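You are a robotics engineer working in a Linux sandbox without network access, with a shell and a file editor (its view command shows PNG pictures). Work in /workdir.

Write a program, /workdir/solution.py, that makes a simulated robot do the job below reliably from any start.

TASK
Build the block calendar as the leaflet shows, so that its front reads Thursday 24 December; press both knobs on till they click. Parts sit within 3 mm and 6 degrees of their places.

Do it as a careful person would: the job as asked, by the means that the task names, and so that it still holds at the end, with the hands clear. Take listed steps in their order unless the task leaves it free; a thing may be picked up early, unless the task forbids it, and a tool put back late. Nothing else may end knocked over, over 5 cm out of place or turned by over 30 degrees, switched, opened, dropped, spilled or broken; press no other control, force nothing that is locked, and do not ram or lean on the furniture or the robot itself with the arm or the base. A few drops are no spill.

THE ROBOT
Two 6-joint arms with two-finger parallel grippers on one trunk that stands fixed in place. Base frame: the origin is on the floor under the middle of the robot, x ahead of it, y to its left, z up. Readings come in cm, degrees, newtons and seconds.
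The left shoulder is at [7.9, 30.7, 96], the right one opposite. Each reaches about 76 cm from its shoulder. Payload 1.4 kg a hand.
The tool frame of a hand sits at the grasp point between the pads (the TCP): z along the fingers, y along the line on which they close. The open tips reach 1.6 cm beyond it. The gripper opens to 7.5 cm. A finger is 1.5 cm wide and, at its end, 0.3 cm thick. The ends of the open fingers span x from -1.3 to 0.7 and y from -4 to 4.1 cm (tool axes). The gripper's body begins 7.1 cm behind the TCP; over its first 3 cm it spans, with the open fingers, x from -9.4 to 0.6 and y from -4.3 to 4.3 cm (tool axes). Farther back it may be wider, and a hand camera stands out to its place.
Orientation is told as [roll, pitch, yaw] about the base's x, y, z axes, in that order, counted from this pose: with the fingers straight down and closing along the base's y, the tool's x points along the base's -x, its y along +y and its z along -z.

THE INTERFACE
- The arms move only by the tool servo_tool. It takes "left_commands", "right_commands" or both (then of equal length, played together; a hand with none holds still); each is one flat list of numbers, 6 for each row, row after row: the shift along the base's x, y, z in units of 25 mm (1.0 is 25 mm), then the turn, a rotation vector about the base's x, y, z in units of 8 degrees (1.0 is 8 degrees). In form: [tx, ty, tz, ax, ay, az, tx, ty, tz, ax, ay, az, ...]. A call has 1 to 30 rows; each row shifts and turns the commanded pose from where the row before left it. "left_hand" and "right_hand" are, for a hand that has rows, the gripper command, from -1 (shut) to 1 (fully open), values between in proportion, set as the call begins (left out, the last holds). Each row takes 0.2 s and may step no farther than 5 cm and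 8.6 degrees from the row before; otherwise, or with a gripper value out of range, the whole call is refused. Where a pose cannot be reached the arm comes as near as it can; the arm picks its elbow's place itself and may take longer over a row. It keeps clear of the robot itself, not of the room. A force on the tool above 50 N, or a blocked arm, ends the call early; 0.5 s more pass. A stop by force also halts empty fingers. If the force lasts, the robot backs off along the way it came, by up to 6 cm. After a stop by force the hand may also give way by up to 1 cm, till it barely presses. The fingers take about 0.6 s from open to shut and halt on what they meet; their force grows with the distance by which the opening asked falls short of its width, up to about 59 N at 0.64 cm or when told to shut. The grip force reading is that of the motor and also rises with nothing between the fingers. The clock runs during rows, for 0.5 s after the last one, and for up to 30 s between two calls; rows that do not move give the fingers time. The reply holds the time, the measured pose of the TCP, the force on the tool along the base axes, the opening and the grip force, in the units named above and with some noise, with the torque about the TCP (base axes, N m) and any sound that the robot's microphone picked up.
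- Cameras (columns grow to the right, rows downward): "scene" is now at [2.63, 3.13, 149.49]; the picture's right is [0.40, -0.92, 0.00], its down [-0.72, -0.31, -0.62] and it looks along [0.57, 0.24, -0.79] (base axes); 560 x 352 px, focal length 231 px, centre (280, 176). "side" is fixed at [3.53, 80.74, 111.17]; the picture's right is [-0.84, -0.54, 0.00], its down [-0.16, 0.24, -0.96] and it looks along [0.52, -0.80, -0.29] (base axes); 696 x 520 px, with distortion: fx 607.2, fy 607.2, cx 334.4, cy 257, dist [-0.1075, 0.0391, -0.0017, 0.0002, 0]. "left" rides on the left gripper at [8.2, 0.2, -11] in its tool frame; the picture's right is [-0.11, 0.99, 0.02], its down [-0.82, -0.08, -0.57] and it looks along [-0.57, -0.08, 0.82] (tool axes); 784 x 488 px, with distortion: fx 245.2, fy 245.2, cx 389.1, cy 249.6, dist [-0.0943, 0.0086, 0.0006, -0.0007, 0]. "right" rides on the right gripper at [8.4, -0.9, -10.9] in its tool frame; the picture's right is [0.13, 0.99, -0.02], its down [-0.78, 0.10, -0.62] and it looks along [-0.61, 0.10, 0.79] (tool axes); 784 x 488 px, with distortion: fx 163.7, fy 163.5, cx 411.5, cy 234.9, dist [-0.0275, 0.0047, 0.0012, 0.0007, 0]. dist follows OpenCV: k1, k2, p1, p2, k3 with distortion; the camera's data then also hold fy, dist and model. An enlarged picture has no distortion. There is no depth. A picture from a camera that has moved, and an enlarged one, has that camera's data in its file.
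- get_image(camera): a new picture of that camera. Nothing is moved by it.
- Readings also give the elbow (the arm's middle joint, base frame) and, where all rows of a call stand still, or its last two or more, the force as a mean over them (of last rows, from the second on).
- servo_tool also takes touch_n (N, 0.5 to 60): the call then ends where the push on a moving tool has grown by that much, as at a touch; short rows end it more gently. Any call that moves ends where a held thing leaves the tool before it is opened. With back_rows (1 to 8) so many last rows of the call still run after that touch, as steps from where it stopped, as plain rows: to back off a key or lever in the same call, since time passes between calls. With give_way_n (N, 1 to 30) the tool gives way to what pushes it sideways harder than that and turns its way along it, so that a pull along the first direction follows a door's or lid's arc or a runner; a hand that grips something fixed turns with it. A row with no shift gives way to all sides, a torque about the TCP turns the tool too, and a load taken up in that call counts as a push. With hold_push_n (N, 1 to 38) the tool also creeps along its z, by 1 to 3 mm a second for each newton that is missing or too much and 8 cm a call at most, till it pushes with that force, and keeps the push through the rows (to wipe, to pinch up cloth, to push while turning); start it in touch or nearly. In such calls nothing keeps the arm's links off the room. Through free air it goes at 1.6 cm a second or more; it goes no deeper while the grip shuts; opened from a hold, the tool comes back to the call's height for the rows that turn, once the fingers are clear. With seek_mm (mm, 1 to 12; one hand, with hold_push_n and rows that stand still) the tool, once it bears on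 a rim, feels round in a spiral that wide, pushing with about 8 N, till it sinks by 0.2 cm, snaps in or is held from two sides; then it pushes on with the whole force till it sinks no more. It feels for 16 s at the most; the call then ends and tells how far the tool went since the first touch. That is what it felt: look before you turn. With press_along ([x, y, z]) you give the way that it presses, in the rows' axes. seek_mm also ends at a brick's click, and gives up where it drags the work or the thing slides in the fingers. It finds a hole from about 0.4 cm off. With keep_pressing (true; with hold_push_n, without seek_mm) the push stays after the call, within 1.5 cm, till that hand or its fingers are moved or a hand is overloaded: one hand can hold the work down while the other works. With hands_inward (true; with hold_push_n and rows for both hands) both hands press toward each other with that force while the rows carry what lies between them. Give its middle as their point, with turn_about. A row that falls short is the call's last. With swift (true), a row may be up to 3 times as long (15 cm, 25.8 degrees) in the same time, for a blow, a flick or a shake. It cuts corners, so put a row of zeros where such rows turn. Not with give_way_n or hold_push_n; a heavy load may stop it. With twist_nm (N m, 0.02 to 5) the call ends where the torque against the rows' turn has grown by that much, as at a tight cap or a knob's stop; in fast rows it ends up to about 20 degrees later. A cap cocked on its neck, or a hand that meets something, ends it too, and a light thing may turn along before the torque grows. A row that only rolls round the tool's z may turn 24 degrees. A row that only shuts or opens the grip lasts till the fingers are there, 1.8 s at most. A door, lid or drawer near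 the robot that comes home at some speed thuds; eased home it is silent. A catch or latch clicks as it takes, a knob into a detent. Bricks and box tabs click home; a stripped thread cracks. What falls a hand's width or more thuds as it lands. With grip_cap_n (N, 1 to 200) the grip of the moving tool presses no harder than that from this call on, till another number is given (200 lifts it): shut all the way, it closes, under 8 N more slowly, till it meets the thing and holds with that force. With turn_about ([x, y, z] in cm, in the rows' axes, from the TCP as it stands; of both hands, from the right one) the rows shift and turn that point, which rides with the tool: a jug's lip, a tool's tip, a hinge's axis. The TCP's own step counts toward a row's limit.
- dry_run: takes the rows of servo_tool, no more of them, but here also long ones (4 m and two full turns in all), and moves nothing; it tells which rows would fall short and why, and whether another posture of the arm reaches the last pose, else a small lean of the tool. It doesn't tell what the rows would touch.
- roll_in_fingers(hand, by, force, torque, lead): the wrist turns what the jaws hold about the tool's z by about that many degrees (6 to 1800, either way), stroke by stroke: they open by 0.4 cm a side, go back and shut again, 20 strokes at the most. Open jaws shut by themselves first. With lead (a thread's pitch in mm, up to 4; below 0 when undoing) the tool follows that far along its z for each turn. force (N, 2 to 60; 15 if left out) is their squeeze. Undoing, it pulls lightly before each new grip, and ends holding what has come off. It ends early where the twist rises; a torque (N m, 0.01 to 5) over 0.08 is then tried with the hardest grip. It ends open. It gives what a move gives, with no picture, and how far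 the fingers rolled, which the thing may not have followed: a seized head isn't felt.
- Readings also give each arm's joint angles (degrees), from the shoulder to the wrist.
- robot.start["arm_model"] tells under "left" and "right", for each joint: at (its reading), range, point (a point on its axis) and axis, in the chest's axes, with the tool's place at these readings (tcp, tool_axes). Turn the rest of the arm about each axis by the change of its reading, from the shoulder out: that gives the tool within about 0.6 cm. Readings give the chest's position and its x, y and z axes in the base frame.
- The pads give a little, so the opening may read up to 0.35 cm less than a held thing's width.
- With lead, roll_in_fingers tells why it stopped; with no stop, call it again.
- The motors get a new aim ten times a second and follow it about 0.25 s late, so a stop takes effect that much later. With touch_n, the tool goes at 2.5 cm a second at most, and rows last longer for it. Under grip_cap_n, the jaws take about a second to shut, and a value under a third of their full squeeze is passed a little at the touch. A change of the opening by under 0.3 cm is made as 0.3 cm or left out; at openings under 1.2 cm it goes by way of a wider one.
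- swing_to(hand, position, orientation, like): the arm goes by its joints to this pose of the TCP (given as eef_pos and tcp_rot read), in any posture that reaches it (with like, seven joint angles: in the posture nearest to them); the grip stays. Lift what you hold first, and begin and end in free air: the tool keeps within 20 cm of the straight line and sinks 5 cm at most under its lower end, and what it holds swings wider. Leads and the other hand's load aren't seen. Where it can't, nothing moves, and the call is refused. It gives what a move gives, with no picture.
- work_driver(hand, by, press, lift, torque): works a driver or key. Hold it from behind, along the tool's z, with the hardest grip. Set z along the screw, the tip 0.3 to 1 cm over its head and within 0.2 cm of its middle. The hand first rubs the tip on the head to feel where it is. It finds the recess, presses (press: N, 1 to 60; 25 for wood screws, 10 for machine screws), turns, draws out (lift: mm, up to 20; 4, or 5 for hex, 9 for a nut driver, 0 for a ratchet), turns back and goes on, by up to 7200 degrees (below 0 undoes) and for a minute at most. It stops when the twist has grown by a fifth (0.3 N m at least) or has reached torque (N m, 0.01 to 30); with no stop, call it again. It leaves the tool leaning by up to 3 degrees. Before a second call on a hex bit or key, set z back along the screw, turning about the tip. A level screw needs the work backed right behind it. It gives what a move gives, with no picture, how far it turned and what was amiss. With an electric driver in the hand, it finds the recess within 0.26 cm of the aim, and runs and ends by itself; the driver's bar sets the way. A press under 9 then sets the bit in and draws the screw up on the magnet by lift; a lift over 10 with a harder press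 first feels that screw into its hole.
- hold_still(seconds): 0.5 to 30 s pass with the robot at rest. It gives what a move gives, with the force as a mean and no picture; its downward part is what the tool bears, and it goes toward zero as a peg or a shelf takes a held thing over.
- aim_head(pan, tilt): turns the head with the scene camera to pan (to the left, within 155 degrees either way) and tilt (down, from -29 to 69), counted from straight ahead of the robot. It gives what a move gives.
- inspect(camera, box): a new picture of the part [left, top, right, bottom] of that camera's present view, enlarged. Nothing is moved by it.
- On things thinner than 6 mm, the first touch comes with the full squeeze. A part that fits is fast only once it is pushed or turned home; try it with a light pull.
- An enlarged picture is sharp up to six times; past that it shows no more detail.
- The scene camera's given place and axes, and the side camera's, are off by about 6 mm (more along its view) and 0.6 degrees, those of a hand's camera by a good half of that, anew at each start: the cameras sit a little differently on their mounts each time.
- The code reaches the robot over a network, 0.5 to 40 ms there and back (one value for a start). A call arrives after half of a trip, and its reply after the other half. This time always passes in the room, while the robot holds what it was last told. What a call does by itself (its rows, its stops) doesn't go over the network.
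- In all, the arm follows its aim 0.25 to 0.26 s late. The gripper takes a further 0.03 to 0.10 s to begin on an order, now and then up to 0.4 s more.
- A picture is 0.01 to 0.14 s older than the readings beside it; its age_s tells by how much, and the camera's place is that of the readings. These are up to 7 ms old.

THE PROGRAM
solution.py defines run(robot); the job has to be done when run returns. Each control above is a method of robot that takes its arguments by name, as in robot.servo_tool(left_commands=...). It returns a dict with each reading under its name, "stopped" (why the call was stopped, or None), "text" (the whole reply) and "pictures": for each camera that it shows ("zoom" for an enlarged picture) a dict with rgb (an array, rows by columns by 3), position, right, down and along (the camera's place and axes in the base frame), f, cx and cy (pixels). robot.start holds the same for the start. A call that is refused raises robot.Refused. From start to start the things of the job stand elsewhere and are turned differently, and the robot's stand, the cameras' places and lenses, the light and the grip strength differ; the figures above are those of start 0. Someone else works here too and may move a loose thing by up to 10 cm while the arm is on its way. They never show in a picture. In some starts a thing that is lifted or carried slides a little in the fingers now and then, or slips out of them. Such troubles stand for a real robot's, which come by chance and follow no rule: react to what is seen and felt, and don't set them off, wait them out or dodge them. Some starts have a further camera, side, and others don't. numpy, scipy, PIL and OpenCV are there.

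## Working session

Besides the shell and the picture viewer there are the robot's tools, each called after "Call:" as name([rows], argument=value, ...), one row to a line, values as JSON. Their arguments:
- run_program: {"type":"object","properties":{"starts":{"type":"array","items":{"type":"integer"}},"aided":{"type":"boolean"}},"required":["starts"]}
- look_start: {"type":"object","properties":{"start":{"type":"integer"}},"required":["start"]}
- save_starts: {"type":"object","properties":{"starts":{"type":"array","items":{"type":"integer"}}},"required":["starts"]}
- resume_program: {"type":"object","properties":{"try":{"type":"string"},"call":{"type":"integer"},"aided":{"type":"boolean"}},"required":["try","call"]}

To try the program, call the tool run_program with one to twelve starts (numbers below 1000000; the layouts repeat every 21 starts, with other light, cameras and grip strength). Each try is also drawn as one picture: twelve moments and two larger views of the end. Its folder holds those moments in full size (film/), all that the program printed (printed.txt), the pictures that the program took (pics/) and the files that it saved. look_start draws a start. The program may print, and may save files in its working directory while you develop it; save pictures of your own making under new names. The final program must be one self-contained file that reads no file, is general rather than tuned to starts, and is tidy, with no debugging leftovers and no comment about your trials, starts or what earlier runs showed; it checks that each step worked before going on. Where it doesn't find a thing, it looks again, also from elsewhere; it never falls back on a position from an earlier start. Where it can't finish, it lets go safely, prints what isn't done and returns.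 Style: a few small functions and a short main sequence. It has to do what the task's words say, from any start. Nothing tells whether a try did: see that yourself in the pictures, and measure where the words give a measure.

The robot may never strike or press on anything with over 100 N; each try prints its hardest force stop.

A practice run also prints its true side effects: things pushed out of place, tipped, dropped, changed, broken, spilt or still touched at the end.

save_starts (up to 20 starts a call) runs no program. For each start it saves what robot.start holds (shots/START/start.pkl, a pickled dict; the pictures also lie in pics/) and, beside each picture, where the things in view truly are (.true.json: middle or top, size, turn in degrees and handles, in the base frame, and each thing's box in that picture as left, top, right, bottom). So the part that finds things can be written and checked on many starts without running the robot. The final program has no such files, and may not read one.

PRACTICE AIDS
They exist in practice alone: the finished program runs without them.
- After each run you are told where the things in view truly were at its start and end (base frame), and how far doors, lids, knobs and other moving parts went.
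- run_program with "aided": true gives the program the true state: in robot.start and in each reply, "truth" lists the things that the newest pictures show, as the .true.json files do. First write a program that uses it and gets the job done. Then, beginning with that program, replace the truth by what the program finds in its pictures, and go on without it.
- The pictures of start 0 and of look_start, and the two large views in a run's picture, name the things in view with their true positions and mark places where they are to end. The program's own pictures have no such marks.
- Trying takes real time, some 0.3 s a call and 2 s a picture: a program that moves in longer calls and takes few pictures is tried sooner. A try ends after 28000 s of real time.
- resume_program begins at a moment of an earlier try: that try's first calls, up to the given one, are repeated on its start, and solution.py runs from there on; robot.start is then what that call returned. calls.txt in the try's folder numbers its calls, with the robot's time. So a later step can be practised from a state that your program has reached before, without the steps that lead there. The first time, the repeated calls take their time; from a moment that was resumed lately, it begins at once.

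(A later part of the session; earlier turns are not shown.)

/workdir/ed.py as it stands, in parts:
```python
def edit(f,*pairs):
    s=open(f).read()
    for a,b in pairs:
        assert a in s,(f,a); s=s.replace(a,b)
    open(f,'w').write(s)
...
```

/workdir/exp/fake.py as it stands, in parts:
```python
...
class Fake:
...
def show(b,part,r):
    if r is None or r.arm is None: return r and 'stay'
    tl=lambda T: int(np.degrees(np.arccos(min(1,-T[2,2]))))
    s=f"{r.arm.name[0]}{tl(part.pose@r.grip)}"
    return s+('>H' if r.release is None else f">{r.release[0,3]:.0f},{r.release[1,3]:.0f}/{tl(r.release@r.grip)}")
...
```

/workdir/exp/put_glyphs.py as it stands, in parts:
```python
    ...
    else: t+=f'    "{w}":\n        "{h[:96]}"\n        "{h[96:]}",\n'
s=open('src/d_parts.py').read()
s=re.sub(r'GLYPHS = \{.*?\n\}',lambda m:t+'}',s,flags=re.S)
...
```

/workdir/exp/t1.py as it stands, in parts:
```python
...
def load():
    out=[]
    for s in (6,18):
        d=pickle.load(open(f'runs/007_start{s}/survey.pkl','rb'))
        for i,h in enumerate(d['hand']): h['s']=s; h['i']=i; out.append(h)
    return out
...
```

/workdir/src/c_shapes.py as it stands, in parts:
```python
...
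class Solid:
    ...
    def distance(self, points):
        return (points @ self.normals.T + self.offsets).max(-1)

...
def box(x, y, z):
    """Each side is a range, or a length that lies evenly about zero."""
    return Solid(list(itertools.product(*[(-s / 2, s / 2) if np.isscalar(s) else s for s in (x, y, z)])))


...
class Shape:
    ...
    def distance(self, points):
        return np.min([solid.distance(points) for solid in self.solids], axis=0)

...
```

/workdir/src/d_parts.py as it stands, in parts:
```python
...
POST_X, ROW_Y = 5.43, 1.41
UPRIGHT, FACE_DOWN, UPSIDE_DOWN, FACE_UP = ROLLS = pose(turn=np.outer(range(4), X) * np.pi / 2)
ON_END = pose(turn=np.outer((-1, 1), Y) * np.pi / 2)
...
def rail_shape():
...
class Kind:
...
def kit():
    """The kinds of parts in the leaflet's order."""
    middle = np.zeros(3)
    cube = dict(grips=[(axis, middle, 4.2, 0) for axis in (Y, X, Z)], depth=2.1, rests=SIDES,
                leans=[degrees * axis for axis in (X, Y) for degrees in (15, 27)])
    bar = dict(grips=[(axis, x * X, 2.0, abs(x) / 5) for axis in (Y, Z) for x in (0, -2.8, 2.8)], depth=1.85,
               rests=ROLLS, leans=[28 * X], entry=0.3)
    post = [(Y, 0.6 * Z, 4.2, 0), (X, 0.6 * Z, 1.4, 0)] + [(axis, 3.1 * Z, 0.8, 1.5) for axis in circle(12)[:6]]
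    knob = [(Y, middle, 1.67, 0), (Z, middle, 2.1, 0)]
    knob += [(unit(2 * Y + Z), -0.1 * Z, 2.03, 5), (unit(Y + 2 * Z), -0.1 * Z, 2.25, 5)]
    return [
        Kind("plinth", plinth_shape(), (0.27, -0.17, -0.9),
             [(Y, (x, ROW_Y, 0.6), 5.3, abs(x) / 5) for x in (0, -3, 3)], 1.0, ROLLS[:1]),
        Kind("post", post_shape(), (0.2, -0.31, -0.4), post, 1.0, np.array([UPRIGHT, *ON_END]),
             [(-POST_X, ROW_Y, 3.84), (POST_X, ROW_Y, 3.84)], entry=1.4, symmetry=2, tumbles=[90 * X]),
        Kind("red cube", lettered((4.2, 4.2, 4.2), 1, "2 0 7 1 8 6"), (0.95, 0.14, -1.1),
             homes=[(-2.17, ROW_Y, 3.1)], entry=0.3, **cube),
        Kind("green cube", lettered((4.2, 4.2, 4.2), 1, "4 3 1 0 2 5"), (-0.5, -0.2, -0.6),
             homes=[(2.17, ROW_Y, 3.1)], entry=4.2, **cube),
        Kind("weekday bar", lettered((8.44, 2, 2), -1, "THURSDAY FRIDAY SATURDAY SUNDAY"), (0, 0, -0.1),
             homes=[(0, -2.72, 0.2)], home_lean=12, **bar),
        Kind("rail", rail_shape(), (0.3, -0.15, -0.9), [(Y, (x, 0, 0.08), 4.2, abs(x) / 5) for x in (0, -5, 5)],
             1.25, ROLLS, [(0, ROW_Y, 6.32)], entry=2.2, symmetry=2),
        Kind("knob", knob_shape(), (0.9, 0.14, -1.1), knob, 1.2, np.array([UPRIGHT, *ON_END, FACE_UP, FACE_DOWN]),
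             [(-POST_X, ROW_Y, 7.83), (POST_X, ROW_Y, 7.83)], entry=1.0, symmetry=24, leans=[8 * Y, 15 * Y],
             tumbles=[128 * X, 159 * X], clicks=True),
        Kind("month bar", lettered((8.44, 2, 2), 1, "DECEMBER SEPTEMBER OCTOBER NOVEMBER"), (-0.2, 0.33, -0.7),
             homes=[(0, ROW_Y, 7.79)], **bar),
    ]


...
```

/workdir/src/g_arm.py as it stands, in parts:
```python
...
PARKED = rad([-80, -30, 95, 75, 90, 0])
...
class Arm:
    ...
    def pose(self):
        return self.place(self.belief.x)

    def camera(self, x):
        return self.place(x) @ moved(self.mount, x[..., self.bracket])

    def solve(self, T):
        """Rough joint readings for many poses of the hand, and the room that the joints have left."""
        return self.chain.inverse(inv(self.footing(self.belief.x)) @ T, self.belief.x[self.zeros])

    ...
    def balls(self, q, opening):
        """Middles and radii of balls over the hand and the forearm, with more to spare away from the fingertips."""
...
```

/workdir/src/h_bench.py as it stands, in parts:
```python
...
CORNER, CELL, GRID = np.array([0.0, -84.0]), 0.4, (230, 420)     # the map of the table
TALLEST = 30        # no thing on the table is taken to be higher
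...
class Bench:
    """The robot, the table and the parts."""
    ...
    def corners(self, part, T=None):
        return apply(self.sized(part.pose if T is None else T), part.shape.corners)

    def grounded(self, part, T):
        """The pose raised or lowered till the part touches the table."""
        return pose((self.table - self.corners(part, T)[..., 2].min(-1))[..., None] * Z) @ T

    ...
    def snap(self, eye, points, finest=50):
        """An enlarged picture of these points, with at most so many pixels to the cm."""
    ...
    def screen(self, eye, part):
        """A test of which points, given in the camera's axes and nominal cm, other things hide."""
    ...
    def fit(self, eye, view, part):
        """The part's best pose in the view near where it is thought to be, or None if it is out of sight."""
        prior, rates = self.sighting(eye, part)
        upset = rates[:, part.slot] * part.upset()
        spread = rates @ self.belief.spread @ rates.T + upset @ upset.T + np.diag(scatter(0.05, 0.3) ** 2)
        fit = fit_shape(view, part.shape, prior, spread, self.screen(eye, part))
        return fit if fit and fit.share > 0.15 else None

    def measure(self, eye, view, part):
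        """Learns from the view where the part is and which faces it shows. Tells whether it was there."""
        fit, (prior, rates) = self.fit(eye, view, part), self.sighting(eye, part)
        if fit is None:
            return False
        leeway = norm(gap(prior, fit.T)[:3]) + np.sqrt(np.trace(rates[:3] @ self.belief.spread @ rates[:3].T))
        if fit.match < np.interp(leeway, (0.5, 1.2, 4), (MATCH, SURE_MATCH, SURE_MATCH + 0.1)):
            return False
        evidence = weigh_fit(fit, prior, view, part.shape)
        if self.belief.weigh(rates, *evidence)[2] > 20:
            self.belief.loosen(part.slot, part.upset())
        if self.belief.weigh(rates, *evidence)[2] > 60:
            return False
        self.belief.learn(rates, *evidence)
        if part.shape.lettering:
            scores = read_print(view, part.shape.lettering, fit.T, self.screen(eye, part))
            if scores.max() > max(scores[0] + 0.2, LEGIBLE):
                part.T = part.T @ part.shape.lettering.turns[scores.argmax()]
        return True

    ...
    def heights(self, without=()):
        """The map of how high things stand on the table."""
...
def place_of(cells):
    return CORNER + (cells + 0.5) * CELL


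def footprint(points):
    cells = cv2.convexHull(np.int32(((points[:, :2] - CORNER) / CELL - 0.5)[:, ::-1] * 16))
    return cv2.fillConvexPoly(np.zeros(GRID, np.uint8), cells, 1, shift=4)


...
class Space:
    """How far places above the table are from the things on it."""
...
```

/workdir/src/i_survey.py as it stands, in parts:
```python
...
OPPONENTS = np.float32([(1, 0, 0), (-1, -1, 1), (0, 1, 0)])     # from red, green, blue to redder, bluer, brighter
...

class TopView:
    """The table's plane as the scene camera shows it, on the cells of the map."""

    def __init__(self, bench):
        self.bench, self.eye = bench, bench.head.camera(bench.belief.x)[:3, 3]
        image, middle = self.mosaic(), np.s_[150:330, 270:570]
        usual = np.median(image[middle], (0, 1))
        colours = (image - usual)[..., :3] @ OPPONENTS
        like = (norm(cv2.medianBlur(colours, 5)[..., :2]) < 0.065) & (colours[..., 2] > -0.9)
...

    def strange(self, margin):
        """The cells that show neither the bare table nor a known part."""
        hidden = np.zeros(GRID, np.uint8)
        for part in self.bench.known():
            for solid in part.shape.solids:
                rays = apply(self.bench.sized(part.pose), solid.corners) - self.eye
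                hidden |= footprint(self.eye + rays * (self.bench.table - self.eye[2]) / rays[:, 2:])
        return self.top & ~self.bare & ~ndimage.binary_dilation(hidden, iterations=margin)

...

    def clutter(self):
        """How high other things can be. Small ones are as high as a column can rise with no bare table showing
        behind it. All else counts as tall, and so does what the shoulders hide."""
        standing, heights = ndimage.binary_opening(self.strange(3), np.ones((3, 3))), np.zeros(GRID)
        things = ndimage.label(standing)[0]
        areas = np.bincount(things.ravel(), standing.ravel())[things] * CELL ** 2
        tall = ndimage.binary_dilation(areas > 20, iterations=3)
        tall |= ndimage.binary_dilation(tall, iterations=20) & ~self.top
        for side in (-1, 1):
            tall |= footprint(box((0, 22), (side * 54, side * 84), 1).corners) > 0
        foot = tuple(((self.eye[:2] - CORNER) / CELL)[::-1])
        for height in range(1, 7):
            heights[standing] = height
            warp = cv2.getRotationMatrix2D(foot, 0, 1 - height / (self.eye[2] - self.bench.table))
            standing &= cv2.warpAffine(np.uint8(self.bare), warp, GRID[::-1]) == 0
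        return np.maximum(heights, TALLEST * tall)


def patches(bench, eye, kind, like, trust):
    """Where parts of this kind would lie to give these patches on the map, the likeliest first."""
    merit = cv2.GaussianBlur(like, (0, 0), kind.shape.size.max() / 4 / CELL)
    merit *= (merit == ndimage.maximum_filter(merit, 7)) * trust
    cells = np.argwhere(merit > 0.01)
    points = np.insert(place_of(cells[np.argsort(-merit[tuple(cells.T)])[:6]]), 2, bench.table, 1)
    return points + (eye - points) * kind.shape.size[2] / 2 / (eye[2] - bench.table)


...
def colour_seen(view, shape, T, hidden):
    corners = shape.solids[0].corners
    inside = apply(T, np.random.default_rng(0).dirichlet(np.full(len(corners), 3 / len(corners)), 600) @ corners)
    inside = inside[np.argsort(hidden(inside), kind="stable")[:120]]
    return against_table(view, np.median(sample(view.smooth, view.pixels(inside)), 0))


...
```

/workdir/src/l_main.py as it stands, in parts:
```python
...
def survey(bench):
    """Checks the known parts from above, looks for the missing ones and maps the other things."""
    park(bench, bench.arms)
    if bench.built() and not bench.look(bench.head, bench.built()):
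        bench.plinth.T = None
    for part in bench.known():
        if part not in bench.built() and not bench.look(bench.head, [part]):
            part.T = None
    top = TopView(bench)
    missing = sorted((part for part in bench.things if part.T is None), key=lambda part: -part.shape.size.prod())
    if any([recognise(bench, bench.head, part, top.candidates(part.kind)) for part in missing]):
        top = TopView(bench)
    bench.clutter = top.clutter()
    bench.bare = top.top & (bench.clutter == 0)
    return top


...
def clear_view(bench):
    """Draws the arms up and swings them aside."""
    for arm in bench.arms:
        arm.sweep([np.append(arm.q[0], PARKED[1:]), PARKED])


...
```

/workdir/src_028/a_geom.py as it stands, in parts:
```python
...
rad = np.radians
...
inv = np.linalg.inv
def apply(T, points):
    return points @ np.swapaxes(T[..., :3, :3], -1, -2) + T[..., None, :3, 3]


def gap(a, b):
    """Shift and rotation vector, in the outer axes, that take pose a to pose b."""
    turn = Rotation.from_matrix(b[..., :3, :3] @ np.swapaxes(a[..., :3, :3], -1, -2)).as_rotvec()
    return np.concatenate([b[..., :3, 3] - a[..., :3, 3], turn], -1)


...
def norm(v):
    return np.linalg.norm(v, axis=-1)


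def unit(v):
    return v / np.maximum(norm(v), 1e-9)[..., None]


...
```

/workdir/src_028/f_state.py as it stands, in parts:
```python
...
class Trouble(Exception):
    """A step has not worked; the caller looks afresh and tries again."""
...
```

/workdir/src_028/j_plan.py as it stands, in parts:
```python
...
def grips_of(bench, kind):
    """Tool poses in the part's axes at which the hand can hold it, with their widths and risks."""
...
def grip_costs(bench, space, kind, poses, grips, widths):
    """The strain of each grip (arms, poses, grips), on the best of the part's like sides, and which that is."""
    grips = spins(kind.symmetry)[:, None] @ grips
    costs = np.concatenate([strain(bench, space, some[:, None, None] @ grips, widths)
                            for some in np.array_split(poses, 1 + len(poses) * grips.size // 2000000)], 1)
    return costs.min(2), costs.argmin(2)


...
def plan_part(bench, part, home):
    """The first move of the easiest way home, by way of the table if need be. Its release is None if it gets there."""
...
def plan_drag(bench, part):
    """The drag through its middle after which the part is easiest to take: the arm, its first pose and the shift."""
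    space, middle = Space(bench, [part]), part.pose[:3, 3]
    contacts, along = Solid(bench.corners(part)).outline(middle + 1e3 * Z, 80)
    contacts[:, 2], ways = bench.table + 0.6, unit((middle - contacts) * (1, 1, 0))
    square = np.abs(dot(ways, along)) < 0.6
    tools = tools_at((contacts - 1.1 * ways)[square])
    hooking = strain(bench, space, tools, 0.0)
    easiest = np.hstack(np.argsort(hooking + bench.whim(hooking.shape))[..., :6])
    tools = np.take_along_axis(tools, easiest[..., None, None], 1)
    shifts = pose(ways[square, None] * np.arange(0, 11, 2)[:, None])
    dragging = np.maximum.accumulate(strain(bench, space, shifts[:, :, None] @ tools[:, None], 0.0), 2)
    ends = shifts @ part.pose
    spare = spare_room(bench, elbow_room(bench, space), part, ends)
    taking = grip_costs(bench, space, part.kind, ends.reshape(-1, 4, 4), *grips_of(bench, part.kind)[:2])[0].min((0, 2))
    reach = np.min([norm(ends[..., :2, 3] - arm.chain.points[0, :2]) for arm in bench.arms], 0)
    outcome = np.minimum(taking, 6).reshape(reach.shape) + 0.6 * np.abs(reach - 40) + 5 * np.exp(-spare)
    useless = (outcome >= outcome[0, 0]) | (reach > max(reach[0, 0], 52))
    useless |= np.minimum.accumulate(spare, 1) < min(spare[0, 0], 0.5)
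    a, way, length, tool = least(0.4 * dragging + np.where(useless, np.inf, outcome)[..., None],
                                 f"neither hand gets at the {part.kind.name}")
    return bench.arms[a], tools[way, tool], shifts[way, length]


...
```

View /workdir/runs/029_start4/film.png

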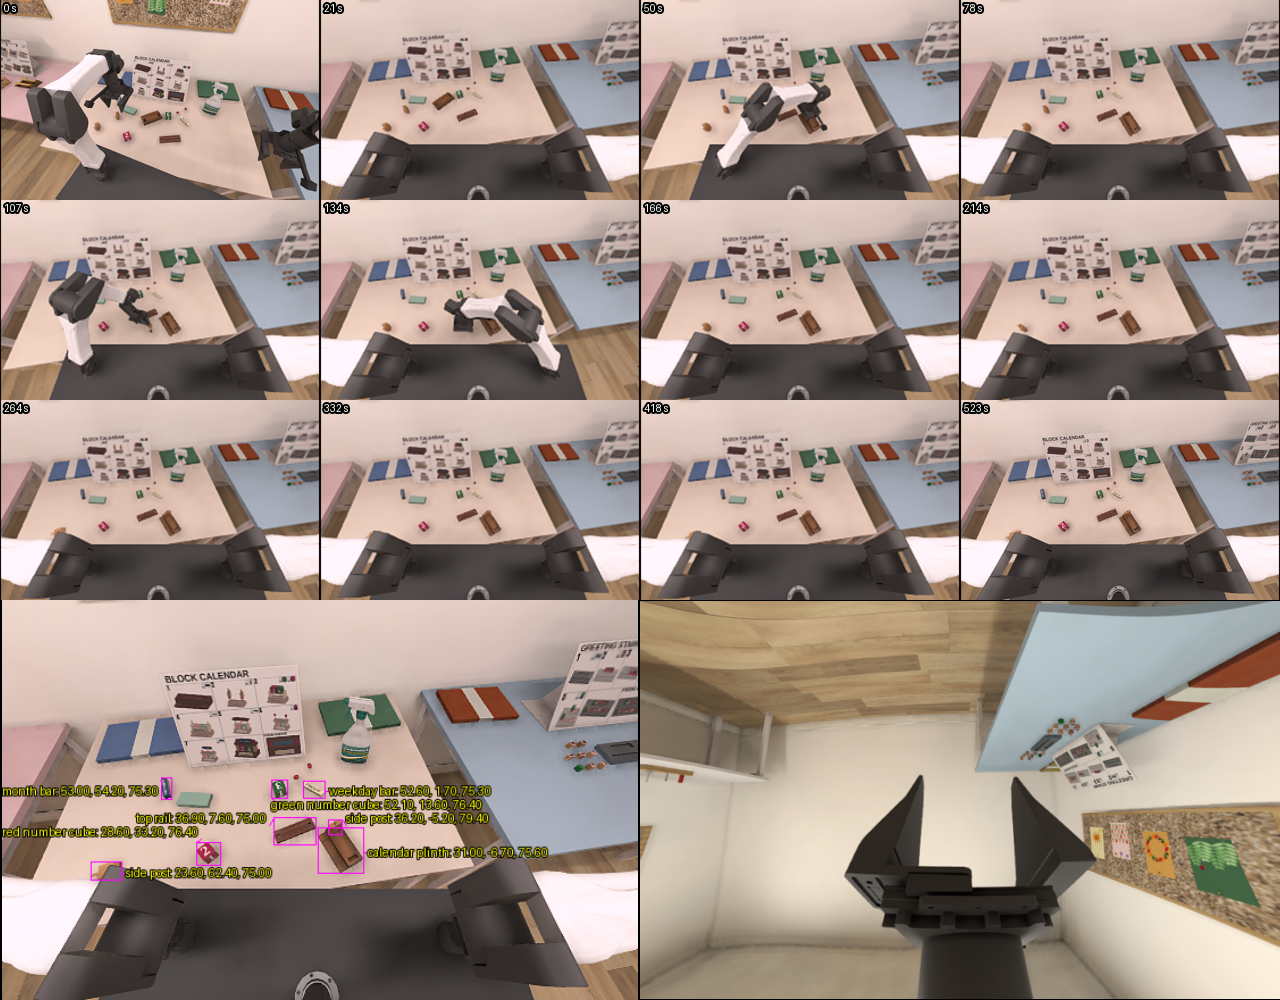

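```bash
cd /workdir && rm -f tmp/*.png; python3 - <<'E'
import cv2,numpy as np
a=[cv2.imread(f'runs/029_start{s}/film.png')[600:,:640] for s in (2,9)]
cv2.imwrite('tmp/a.png',cv2.resize(np.hstack(a),None,fx=1.2,fy=1.2))
E
grep -v "^      v\|offset\|free_hands\|survey" runs/029_start9/log.txt | cut -c1-200 | uniq | awk '/plan_part..\x27rail/{s=1} s' | head -16; cat exp/fake.py; cat exp/p2.py; ls data
```

```text
> plan_part ['rail'] 0.5s at [ 51.93 -39.81  75.65] up [-0. -0.  1.] right q [-14.  57.  68.  50.  96.  51.] tilt 8.0 home
> pick ['rail'] call 442 t=381
> seat ['right'] call 453 t=391
  !! 454 servo_tool stopped in row 20 (right hand): the held thing left the tool; the commanded pose is now the measured one ['stopped in row 20 (right hand): the held thing left the tool; the command
Setback: stopped in row 20 (right hand): the held thing left the tool; the commanded pose is now the measured one
    recognise s rail 6 [35.14 -9.64 77.11] up [0. 1. 0.]
> plan_part ['rail'] -> None
> drag ['rail'] call 481 t=411
   drag [35.14 -9.64] right by [ 6.81 -7.33] tool z [-0.15  0.55 -0.82] y [0.97 0.26 0.  ]
   lower 2.97 in 6 calls [-0.14  0.11]
    recognise s rail 6 [ 37.06 -11.48  75.62] up [ 0. -0. -1.]
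> plan_part ['rail'] -> None
> drag ['rail'] call 518 t=436
   drag [ 37.06 -11.48] right by [ 4.16 -4.32] tool z [-0.17  0.3  -0.94] y [0.87 0.5  0.  ]
   lower -0.42 in 6 calls [-0.2   0.16]
    recognise s rail 6 [ 40.64 -15.27  75.62] up [ 0. -0. -1.]
"""Offline bench from the true places: python3 -i exp/fake.py ; b=bench_of(7)"""
import glob,json,pickle,time,sys
exec('\n\n'.join(open(f).read() for f in sorted(glob.glob('/workdir/src/*.py'))))
np.set_printoptions(precision=2, suppress=True, linewidth=200)
NAMES={'plinth':'calendar plinth','post':'side post','red cube':'red number cube','green cube':'green number cube','weekday bar':'weekday bar','rail':'top rail','knob':'red knob','month bar':'month bar','post holder':'post holder'}
class Fake:
    def __init__(s,n): s.start=pickle.load(open(f'/workdir/shots/{n}/start.pkl','rb'))
    def aim_head(s,**k): pass
    def hold_still(s,**k): pass
    def get_image(s,camera): return s.start
def things_of(n):
    things=list(pickle.load(open(f'/workdir/data/s{n%21}.pkl','rb'))['truth'])
    for f in glob.glob(f'/workdir/shots/{n%21}/pics/*.true.json'):
        for t in json.load(open(f))['things']:
            if not any(t['name']==o['name'] and (norm(np.subtract(t['centre'],o['centre']))<2 or t['name'] not in('side post','red knob')) for o in things): things.append(t)
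    return things
def bench_of(n):
    b=Bench(Fake(n)); things=things_of(n)
    pl=[t for t in things if t['name']=='calendar plinth'][0]
    b.belief.x[b.sizes]=pl['foot_top_z'][0],pl['size'][0]/14.04
    left=list(things)
    for part in b.things:
        for t in left:
            if t['name']==NAMES[part.kind.name]:
                left.remove(t); T=pose(t['centre'],rad(t['yaw'])*Z)
                if t['tilt']>45: T=T@ON_END[1] if 'knob' in t['name'] else T@FACE_UP
                part.T=b.grounded(part,T); break
    b.bare[50:]=True
    for t in left:
        if 'centre' not in t or 'size' not in t: continue
        sz=t['size'] if t['name']!='post holder' else [11,5.5,5]
        b.clutter=np.maximum(b.clutter,footprint(apply(pose(t['centre'],rad(t['yaw'])*Z),box(*sz).corners))*(t['foot_top_z'][1]-t['foot_top_z'][0]))
    for a in b.arms: a.q=PARKED.copy()
    b.left=left
    return b
def show(b,part,r):
    if r is None or r.arm is None: return r and 'stay'
    tl=lambda T: int(np.degrees(np.arccos(min(1,-T[2,2]))))
    s=f"{r.arm.name[0]}{tl(part.pose@r.grip)}"
    return s+('>H' if r.release is None else f">{r.release[0,3]:.0f},{r.release[1,3]:.0f}/{tl(r.release@r.grip)}")
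def survey_bench(n):
    b=bench_of(n); d=b.data=pickle.load(open(f'/workdir/data/s{n}.pkl','rb')); b.head.T=camera_pose(d['full']); b.head.lens=d['full']
    b.views=[View(p) for p in [d['full']]+d['tiles']]; return b
exec(open('/workdir/exp/fake.py').read())
for n in map(int,sys.argv[1:]) if sys.argv[1:] else range(20):
    b=bench_of(n); b.clutter,b.bare,sz,Ts=pickle.load(open(f'data/m{n}.pkl','rb')); b.belief.x[b.sizes]=sz; t=time.time(); out=[]
    for p,T in zip(b.things,Ts): p.T=T
    def nud(p):
        try: a,s,e=plan_drag(b,p); return f"DRAG{a.name[0]}{np.degrees(np.arccos(-s[2,2])):.0f}{e[:2,3].round()}"
        except Trouble: return 'STUCK'
    r=plan_plinth(b); out.append(show(b,b.plinth,r) or nud(b.plinth))
    if r and r.arm: b.plinth.T=r.rest
    if r is None: b.plinth.T=b.grounded(b.plinth,pose((33,0,0),-rad(90)*Z))
    for p in b.parts[1:]:
        h=[h for h in p.kind.homes if h not in [o.home for o in b.parts]][0]
        if p.T is not None: out.append(p.kind.name[:2]+':'+(show(b,p,plan_part(b,p,h)) or nud(p)))
        p.home=h; p.carrier=b.plinth; p.T=pose(np.multiply(h,b.scale))
    print(n,f'{time.time()-t:.0f}s',' '.join(out),flush=True)
faces.pkl
glyphs.json
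knobviews.pkl
m0.pkl
m1.pkl
m10.pkl
m11.pkl
m12.pkl
m13.pkl
m14.pkl
m15.pkl
m16.pkl
m17.pkl
m18.pkl
m19.pkl
m2.pkl
m3.pkl
m4.pkl
m5.pkl
m6.pkl
m7.pkl
m8.pkl
m9.pkl
s0.pkl
s1.pkl
s10.pkl
s11.pkl
s12.pkl
s13.pkl
s14.pkl
s15.pkl
s16.pkl
s17.pkl
s18.pkl
s19.pkl
s2.pkl
s3.pkl
s4.pkl
s5.pkl
s6.pkl
s7.pkl
s8.pkl
s9.pkl
```

View /workdir/tmp/a.png

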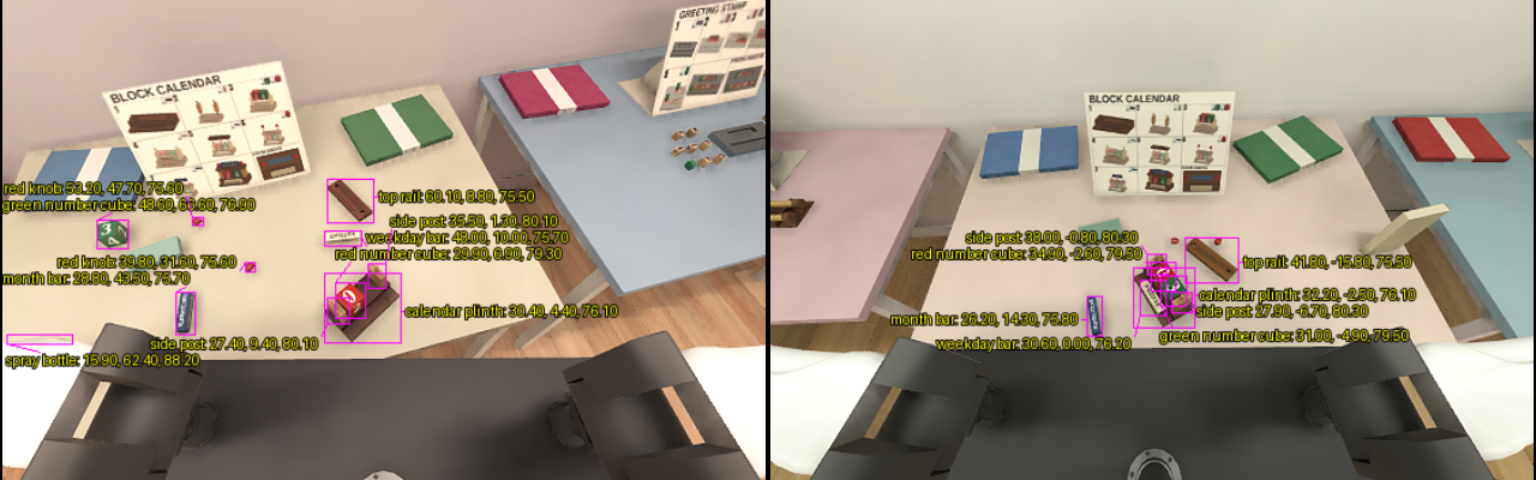

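```bash
cd /workdir; rm -f tmp/*.png; cat > exp/replay.py <<'E'
"""Replays the first survey of a run: b,top=first_survey('runs/029_start2')"""
exec(open('/workdir/exp/fake.py').read())
import os
def picture(p):
    d=json.load(open(p[:-3]+'json')); d['rgb']=cv2.imread(p)[...,::-1].copy(); return d
class Replay(Fake):
    def __init__(s,d):
        n=int(d.split('start')[1]); Fake.__init__(s,n); key=lambda p:int(os.path.basename(p).split('_')[0])
        s.zooms=sorted(glob.glob(d+'/pics/*_zoom.png'),key=key); s.scene=sorted(glob.glob(d+'/pics/*_scene.png'),key=key)[-1]; s.i=0
    def get_image(s,camera): return {'pictures':{'scene':picture(s.scene)}}
    def inspect(s,camera,box): s.i+=1; return {'pictures':{'zoom':picture(s.zooms[s.i-1])}}
def first_survey(d):
    b=Bench(Replay(d))
    for a in b.arms: a.q=PARKED.copy()
    return b,survey(b)
def draw(b,top=None):
    h=b.heights(); im=np.full(GRID+(3,),128.)
    if top is not None: im=np.clip(170*np.exp(top.colours@inv(OPPONENTS))[...,::-1],0,255)
    im[~b.bare]*=.8; im[h>0]=.6*im[h>0]+.4*np.array((0,255,255)); im[h>10]=.6*im[h>10]+.4*np.array((0,0,255))
    return cv2.resize(np.uint8(im)[::-1,::-1],None,fx=1.8,fy=1.8,interpolation=cv2.INTER_NEAREST)
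if __name__=='__main__' and sys.argv[0].endswith('replay.py'):
    ims=[draw(*first_survey(d)) for d in sys.argv[1:]]
    if len(ims)%2: ims.append(0*ims[0])
    cv2.imwrite('tmp/a.png',np.vstack([np.hstack(ims[i:i+2]) for i in range(0,len(ims),2)]))
E
python3 exp/replay.py runs/029_start{2,4,0,8}
```

```text
(no output)
```

View /workdir/tmp/a.png

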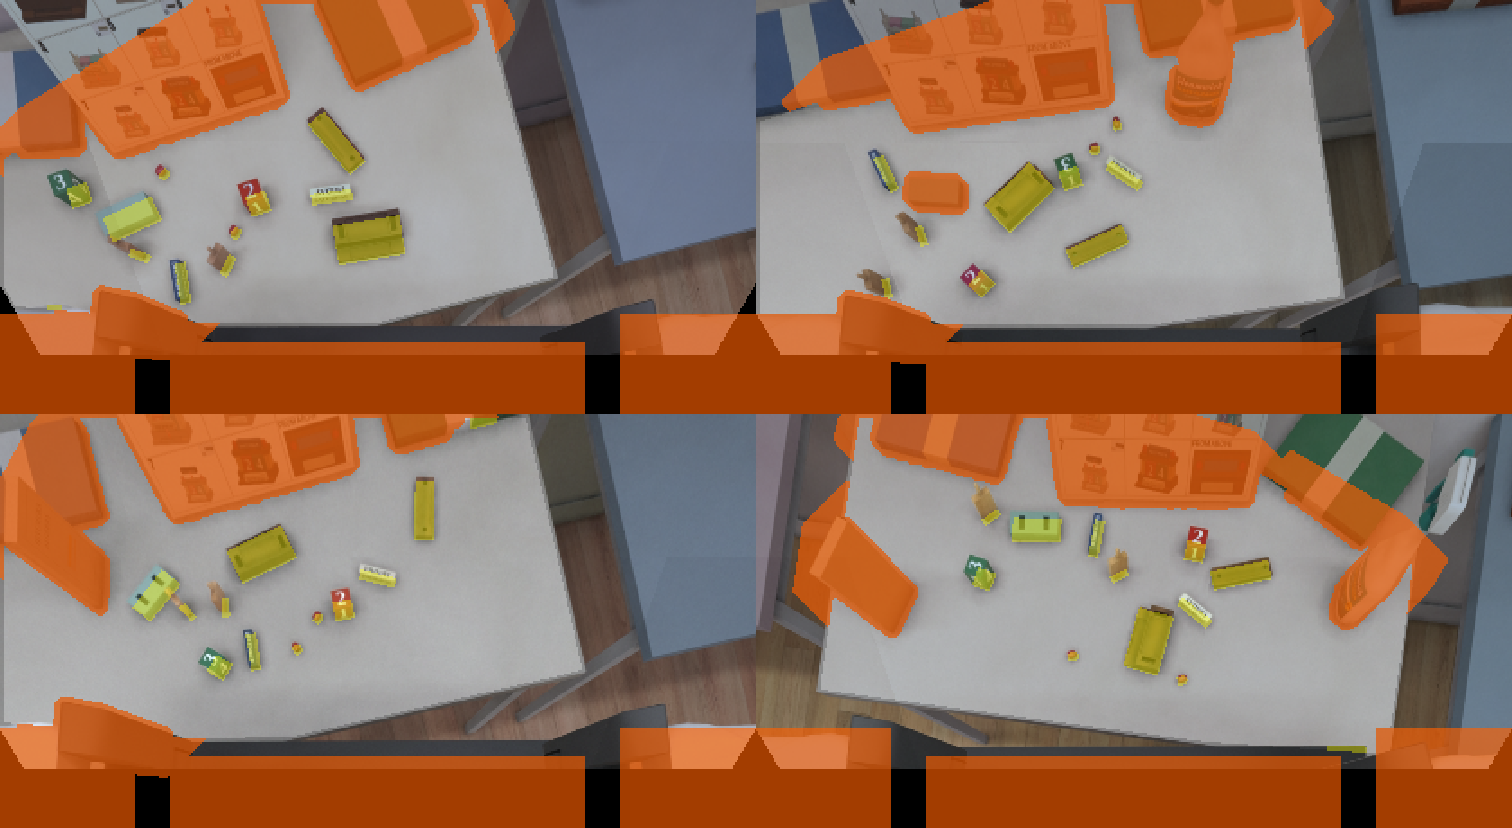

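```bash
cd /workdir && cat > exp/r1.py <<'E'
exec(open('/workdir/exp/replay.py').read())
b,top=first_survey('runs/029_start2')
b.plinth.T=b.grounded(b.plinth,pose((30.4,4.4,0),-rad(45)*Z)); b.belief.x[b.plinth.slot]=0
for p in b.parts[1:4]:
    h=[h for h in p.kind.homes if h not in [o.home for o in b.parts]][0]; p.home=h; p.carrier=b.plinth; p.T=pose(np.multiply(h,b.scale)); b.belief.x[p.slot]=0
p=b.parts[4]; print(p.pose, show(b,p,plan_part(b,p,p.kind.homes[0])))
kind=p.kind; grips,widths,risks=grips_of(b,kind)
print('taking',grip_costs(b,Space(b,[p]),kind,p.pose[None],grips,widths)[0].min((1,2)))
_c=convincing
def convincing(bench,eye,view,part,fit):
    if 'holder' in part.kind.name and fit.match>.6: print(round(fit.match,2),fit.share,colour_seen(view,part.shape,fit.T,bench.screen(eye,part)),part.pose[:3,3],part.pose[2,:3])
    return _c(bench,eye,view,part,fit)
first_survey('runs/029_start4')
E
python3 exp/r1.py; grep "v3[01][0-9] s\|v29[0-9] s" runs/029_start2/log.txt | cut -c1-110 | head -30
```

```text
[[ 0.32  0.95 -0.   48.67]
 [-0.95  0.32 -0.   66.43]
 [ 0.    0.    1.   76.93]
 [ 0.    0.    0.    1.  ]] None
taking [inf inf]
0.82 1.0 [-0.25 -0.02 -0.15] [48.26 43.49 74.95] [-0. -0.  1.]
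0.82 1.0 [-0.25 -0.02 -0.15] [49.26 43.49 74.95] [ 0. -0.  1.]
0.82 1.0 [-0.25 -0.02 -0.15] [46.51 43.74 74.95] [-0. -0.  1.]
0.62 0.9055555555555556 [ 0.07 -0.26 -0.76] [50.49 17.04 76.53] [0. 1. 0.]
0.64 0.6721311475409836 [-0.03 -0.03 -0.44] [52.24 17.54 74.95] [-0. -0.  1.]
0.64 0.6721311475409836 [-0.04 -0.05 -0.44] [52.49 17.04 74.95] [-0. -0.  1.]
0.61 0.9111111111111111 [ 0.07 -0.26 -0.76] [51.49 16.29 76.53] [-0.  1.  0.]
0.61 1.0 [-0.03  0.04 -0.04] [ 75.45 -14.54  76.53] [0. 1. 0.]
0.78 1.0 [ 0.04 -0.07 -0.43] [70.06 12.25 76.53] [0. 1. 0.]
0.78 1.0 [ 0.05 -0.08 -0.43] [71.81 12.25 76.53] [0. 1. 0.]
0.69 1.0 [ 0.03 -0.06 -0.54] [71.31 12.5  74.95] [ 0. -0.  1.]
0.7 1.0 [ 0.03 -0.06 -0.52] [71.31 12.25 74.95] [ 0. -0.  1.]
0.69 1.0 [ 0.05  0.05 -1.11] [73.06 13.   76.53] [-0.  1.  0.]
      v297 s plinth      True m0.95 sh0.75 chi0 [-0.01  0.01 -0.03] [0. 0. 0.]
      v297 s post        True m0.91 sh0.92 chi0 [ 0.01 -0.01 -0.03] [ 0.1 -0.3 -0.2]
      v297 s post        True m0.96 sh0.89 chi0 [-0.   -0.01 -0.05] [ 0.1  0.1 -0.2]
      v297 s red cube    True m0.97 sh0.87 chi0 [ 0.03 -0.03  0.01] [ 0.1  0.3 -0.1]
      v298 s green cube  True m0.95 sh1.00 chi0 [ 0.06  0.   -0.07] [ 0.1 -0.1 -0.1]
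      v299 s weekday bar True m0.91 sh1.00 chi0 [-0.01 -0.    0.04] [ 0.1  0.  -0. ]
      v300 s rail        True m0.95 sh1.00 chi0 [ 0.    0.   -0.01] [0.1 0.  0. ]
      v301 s knob        True m0.96 sh1.00 chi0 [-0.17  0.03  0.43] [-0.1  0.1 -0.1]
      v302 s knob        True m0.96 sh1.00 chi0 [-0.25 -0.03  0.47] [-0.1 -0.1 -0.2]
      v303 s month bar   True m0.98 sh1.00 chi0 [ 0.   -0.   -0.01] [ 0. -0. -0.]
      v304 s post holder True m0.79 sh1.00 chi0 [-0.07  0.01  0.11] [-0.1  0.   0.1]
      v315 s plinth      True m0.94 sh0.75 chi0 [-0.    0.   -0.04] [0. 0. 0.]
      v315 s post        True m0.91 sh0.92 chi0 [ 0.01 -0.02 -0.04] [ 0.1 -0.3 -0.1]
      v315 s post        True m0.96 sh0.89 chi0 [-0.   -0.02 -0.04] [ 0.1  0.  -0.3]
      v315 s red cube    True m0.96 sh0.87 chi0 [0.01 0.   0.03] [ 0.   0.1 -0.1]
      v316 s green cube  True m0.94 sh1.00 chi0 [ 0.03  0.   -0.04] [ 0.  -0.1 -0.1]
      v317 s weekday bar True m0.91 sh1.00 chi0 [-0.01 -0.    0.05] [ 0.1 -0.  -0.1]
      v318 s rail        True m0.95 sh1.00 chi0 [ 0.    0.   -0.02] [0.1 0.  0. ]
      v319 s knob        True m0.96 sh1.00 chi0 [-0.14  0.03  0.35] [-0.1  0.3  0.3]
```

```bash
cd /workdir && sed -i '/^_c=convincing/,$d' exp/r1.py && cat >> exp/r1.py <<'E'
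T=p.pose@grips; ok=(T[:,2,2]<-.3); T=T[ok]; a=b.arms[0]; q,room=a.solve(T); sp=Space(b,[p])
m,r=a.balls(q,5.8); d=sp.distance(m)-r
for i in range(0,len(T),3): k=d[i].argmin(); print(np.degrees(q[i]).round(),round(np.degrees(room[i])),round(d[i,k],1),k,m[i,k].round(1))
E
python3 exp/r1.py
```

```text
[[ 0.32  0.95 -0.   48.67]
 [-0.95  0.32 -0.   66.43]
 [ 0.    0.    1.   76.93]
 [ 0.    0.    0.    1.  ]] None
taking [inf inf]
[-45.  83.  14.  83.  90.  64.] -14 -5.9 98 [26.1 49.8 99.3]
[-50.  86.  14.  92.  71.  56.] -14 -6.7 98 [24.1 51.8 97.6]
[-54.  92.  14. 104.  55.  45.] -16 -6.7 98 [22.6 53.  94.9]
[-56. 100.  14. 122.  43.  27.] -34 -6.7 98 [21.6 53.3 91.5]
[-28.  70.  47.  51. 142.  75.] 19 -3.2 94 [52.6 55.  91.9]
[-35.  81.  17.  73. 119.  71.] -11 -2.0 98 [ 28.9  46.1 100.2]
[-42.  82.  14.  81.  97.  66.] -14 -5.3 98 [26.8 49.  99.6]
[ -31.   77.   27.   72.  105. -103.] 0 -2.6 94 [51.6 57.7 93.8]
[-25.  75.  44.  57. 127. -98.] 16 -3.4 94 [53.5 52.3 89. ]
[-21.  83.  42.  51. 150. -95.] 14 -3.4 94 [54.6 49.  82.4]
[ -52.   90.   14.  120.   44. -143.] -32 -6.7 98 [23.3 52.5 95.8]
[ -48.   85.   14.  102.   58. -125.] -14 -6.7 98 [25.1 50.9 98.4]
[ -41.   82.   14.   90.   76. -113.] -14 -4.4 98 [27.3 48.4 99.6]
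[-38.  84.  14.  89.  92. -19.] -14 -3.2 98 [28.2 47.5 98.7]
[-36.  89.  14. 106.  99. -15.] -18 -2.3 98 [28.8 46.8 96.5]
[-35.  95.  14. 123. 103. -10.] -35 -2.0 98 [29.1 46.4 93.7]
[-48.  50. 112. -47.  63. -12.] 41 -6.7 100 [ 25.1  51.5 102.2]
[-45.  48.  92.  -2.  72. -19.] 64 -4.1 100 [ 28.5  52.5 106.3]
[-42.  65.  49.  45.  81. -21.] 21 -3.7 98 [ 25.3  47.2 107.3]
[-42.  70.  38.  72.  90. 157.] -39 -5.5 98 [ 25.8  48.  105. ]
[-46.  49.  87.  23.  80. 155.] -37 -4.4 100 [ 28.8  53.3 106.3]
[-49.  49. 110. -20.  69. 158.] -40 -6.7 100 [ 25.2  52.  102.9]
[-51.  64. 114. -62.  61. 167.] -49 -6.7 99 [ 23.3  51.2 101.4]
[-37.  90.  14. 128. 104. 169.] -51 -2.6 98 [28.8 47.  96.2]
[-39.  85.  14. 110. 100. 163.] -45 -3.3 98 [28.1 47.6 98.5]
[-41.  82.  14.  91.  93. 158.] -40 -4.7 98 [27.1 48.6 99.6]
```

```bash
cd /workdir && python3 - <<'E'
from ed import *
s=open('src/i_survey.py').read()
a=s.index('class TopView:'); b=s.index('    def strange(self, margin):')
s=s[:a]+'''def area(x, y):
    """The cells of the map within these ranges."""
    return footprint(box(x, y, 1).corners) > 0


def mosaic(bench, eye, tiles):
    """The logarithms of the colours and the strength of the edges on the table's plane, two pixels to a cell."""
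    image = np.zeros((2 * GRID[0], 2 * GRID[1], 4), np.float32)
    for tile in tiles:
        points = np.insert(tile.corners[::2, :2], 2, bench.table, 1)
        view = bench.snap(eye, points, 8)
        logs = np.log(view.smooth + 8)
        edges = np.hypot(*np.gradient(logs - cv2.GaussianBlur(logs, (0, 0), 1.5), axis=(0, 1))).mean(-1)
        pixels = view.pixels(apply(inv(eye.camera(bench.belief.x)), points))
        warp = cv2.getPerspectiveTransform(np.float32(pixels), np.float32(2 * (points[:, 1::-1] - CORNER[::-1]) / CELL - 0.5))
        cv2.warpPerspective(np.dstack([logs, cv2.GaussianBlur(edges, (0, 0), 0.8)]), warp, image.shape[1::-1],
                            image, borderMode=cv2.BORDER_TRANSPARENT)
    return image


class TopView:
    """The table as a camera shows it, on the cells of the map. Most of the seed's cells have to be bare table."""

    def __init__(self, bench, eye, tiles, seed):
        self.bench, self.eye = bench, eye.camera(bench.belief.x)[:3, 3]
        image = mosaic(bench, eye, tiles)
        seed = seed.repeat(2, 0).repeat(2, 1) & image.any(-1)
        usual = np.median(image[seed], 0)
        colours = (image - usual)[..., :3] @ OPPONENTS
        like = (norm(cv2.medianBlur(colours, 5)[..., :2]) < 0.065) & (colours[..., 2] > -0.9)
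        even = like & (image[..., 3] < 0.002 + 2.2 * usual[3])
        labels = ndimage.label(ndimage.binary_opening(even, np.ones((11, 11))))[0]
        table = labels == 1 + np.bincount(labels[seed], minlength=2)[1:].argmax()
        table = ndimage.binary_dilation(table, None, 20, ndimage.binary_opening(even, np.ones((3, 3))))
        self.colours, self.bare = colours[::2, ::2], ndimage.binary_dilation(table, np.ones((3, 3)), 2, like)[::2, ::2]
        if not self.bare.any():
            raise Trouble("the table does not show")
        self.top = ndimage.binary_erosion(footprint(place_of(np.argwhere(self.bare))), iterations=2)

'''+s[b:]
a=s.index('    def clutter(self):'); b=s.index('def patches(')
s=s[:a]+'''    def large(self, margin):
        """Where other things of some size show, and where they may stand out over the table's edge."""
        standing = ndimage.binary_opening(self.strange(margin), np.ones((3, 3)))
        things = ndimage.label(standing)[0]
        large = ndimage.binary_dilation(np.bincount(things.ravel(), standing.ravel())[things] * CELL ** 2 > 20, None, margin)
        return large | ndimage.binary_dilation(large, iterations=20) & ~self.top

    def columns(self):
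        """How high small things can be: as high as a column can rise with no bare table showing behind it."""
        standing, heights = ndimage.binary_opening(self.strange(3), np.ones((3, 3))), np.zeros(GRID)
        foot = tuple(((self.eye[:2] - CORNER) / CELL)[::-1])
        for height in range(1, 7):
            heights[standing] = height
            warp = cv2.getRotationMatrix2D(foot, 0, 1 - height / (self.eye[2] - self.bench.table))
            standing &= cv2.warpAffine(np.uint8(self.bare), warp, GRID[::-1]) == 0
        return heights


def overview(bench):
    tiles = [box((x - 17, x + 17), (y - 17, y + 17), 1) for x in (66, 35) for y in (-54, 54, -18, 18)]
    return TopView(bench, bench.head, tiles, area((30, 66), 60))


def map_clutter(bench, top):
    """How high other things may be; large ones count as tall. The parked hands see what the shoulders hide."""
    large = top.large(3)
    heights = np.where(large, TALLEST, top.columns())
    for arm, side in zip(bench.arms, (1, -1)):
        flank = side * 36, side * 84
        heights[area((0, 22), (side * 48, side * 84))] = TALLEST
        clear, seed = area((0, 31), flank) & (heights == TALLEST), top.bare & area((0, 50), (side * 44, side * 84))
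        if seed.sum() * CELL ** 2 > 60:
            with contextlib.suppress(Trouble):
                clear &= ~TopView(bench, arm, [box((-20, 50), (side * 25, side * 84), 1)], seed).large(8)
        heights[clear] = 0
    return heights


'''+s[b:]
open('src/i_survey.py','w').write(s)
edit('src/l_main.py',("    top = TopView(bench)\n    missing","    top = overview(bench)\n    missing"),("        top = TopView(bench)\n    bench.clutter = top.clutter()","        top = overview(bench)\n    bench.clutter = map_clutter(bench, top)"))
edit('src/h_bench.py',("""        leeway = norm(gap(prior, fit.T)[:3]) + np.sqrt(np.trace(rates[:3] @ self.belief.spread @ rates[:3].T))
""","""        across = np.cross(unit(prior[:3, 3]), np.vstack([gap(prior, fit.T), rates.T])[:, :3])
        leeway = norm(across[0]) + np.sqrt(np.trace(across[1:].T @ self.belief.spread @ across[1:]))
"""),("(0.5, 1.2, 4)","(0.4, 1, 4)"))
edit('src/j_plan.py',("""    outcome = np.minimum(taking, 6).reshape(reach.shape) + 0.6 * np.abs(reach - 40) + 5 * np.exp(-spare)
""","""    outcome = np.minimum(taking, 6).reshape(reach.shape) + 5 * np.exp(-spare)
    outcome += 0.6 * np.maximum(reach - 40, 0) + 0.1 * norm(ends[..., :2, 3] - (40, 0))
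"""))
edit('src/d_parts.py',("""        Kind("rail", rail_shape(), (0.3, -0.15, -0.9), [(Y, (x, 0, 0.08), 4.2, abs(x) / 5) for x in (0, -5, 5)],
             1.25, ROLLS, [(0, ROW_Y, 6.32)], entry=2.2, symmetry=2),""","""        Kind("rail", rail_shape(), (0.3, -0.15, -0.9), rail, 1.25, np.array([UPRIGHT, UPSIDE_DOWN, *ON_END]),
             [(0, ROW_Y, 6.32)], entry=2.2, symmetry=2, tumbles=[90 * X]),"""),
("""    knob = [(Y, middle""","""    rail = [(Y, (x, 0, 0.08), 4.2, abs(x) / 5) for x in (0, -5, 5)] + [(Z, (x, 0, -0.13), 1.19, 2) for x in (-5.5, 5.5)]
    knob = [(Y, middle"""))
E
cat >> exp/dev.py <<'E'
def state(b):
    who=[None,*b.arms,b.plinth]
    return dict(x=b.belief.x,P=b.belief.spread,parts=[(p.T,who.index(p.carrier),p.home) for p in b.things],clutter=np.uint8(b.clutter),bare=b.bare,head=b.head.T,q=[a.q for a in b.arms],w=[a.opening for a in b.arms])
_doubt=Bench.doubt
def doubt(self): pickle.dump(state(self),open(f'state{self.robot.calls}.pkl','wb')); _doubt(self)
Bench.doubt=doubt
E
cat > exp/map.py <<'E'
_TV=TopView; TV=[]
class TopView(_TV):
    def __init__(s,*a): _TV.__init__(s,*a); TV.append(s)
def _run(robot):
    b=Bench(robot); clear_view(b); top=survey(b)
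    def pic(t,h):
        im=np.clip(170*np.exp(t.colours@inv(OPPONENTS))[...,::-1],0,255); im[~t.bare]*=.8; im[h>0]=.6*im[h>0]+.4*np.array((0,255,255)); im[h>10]=.6*im[h>10]+.4*np.array((0,0,255)); return im
    side=np.zeros(GRID+(3,))
    for t in TV:
        if t.eye[2]<140: z=area((0,92),(0,np.sign(t.eye[1])*84)); side[z]=pic(t,t.large(8)*30)[z]
    cv2.imwrite('map.png',np.uint8(np.vstack([side[:130],pic(top,b.heights())]))[::-1,::-1])
    print([p.kind.name for p in b.things if p.T is None])
E
python3 build.py dev map
```

```text
(no output)
```

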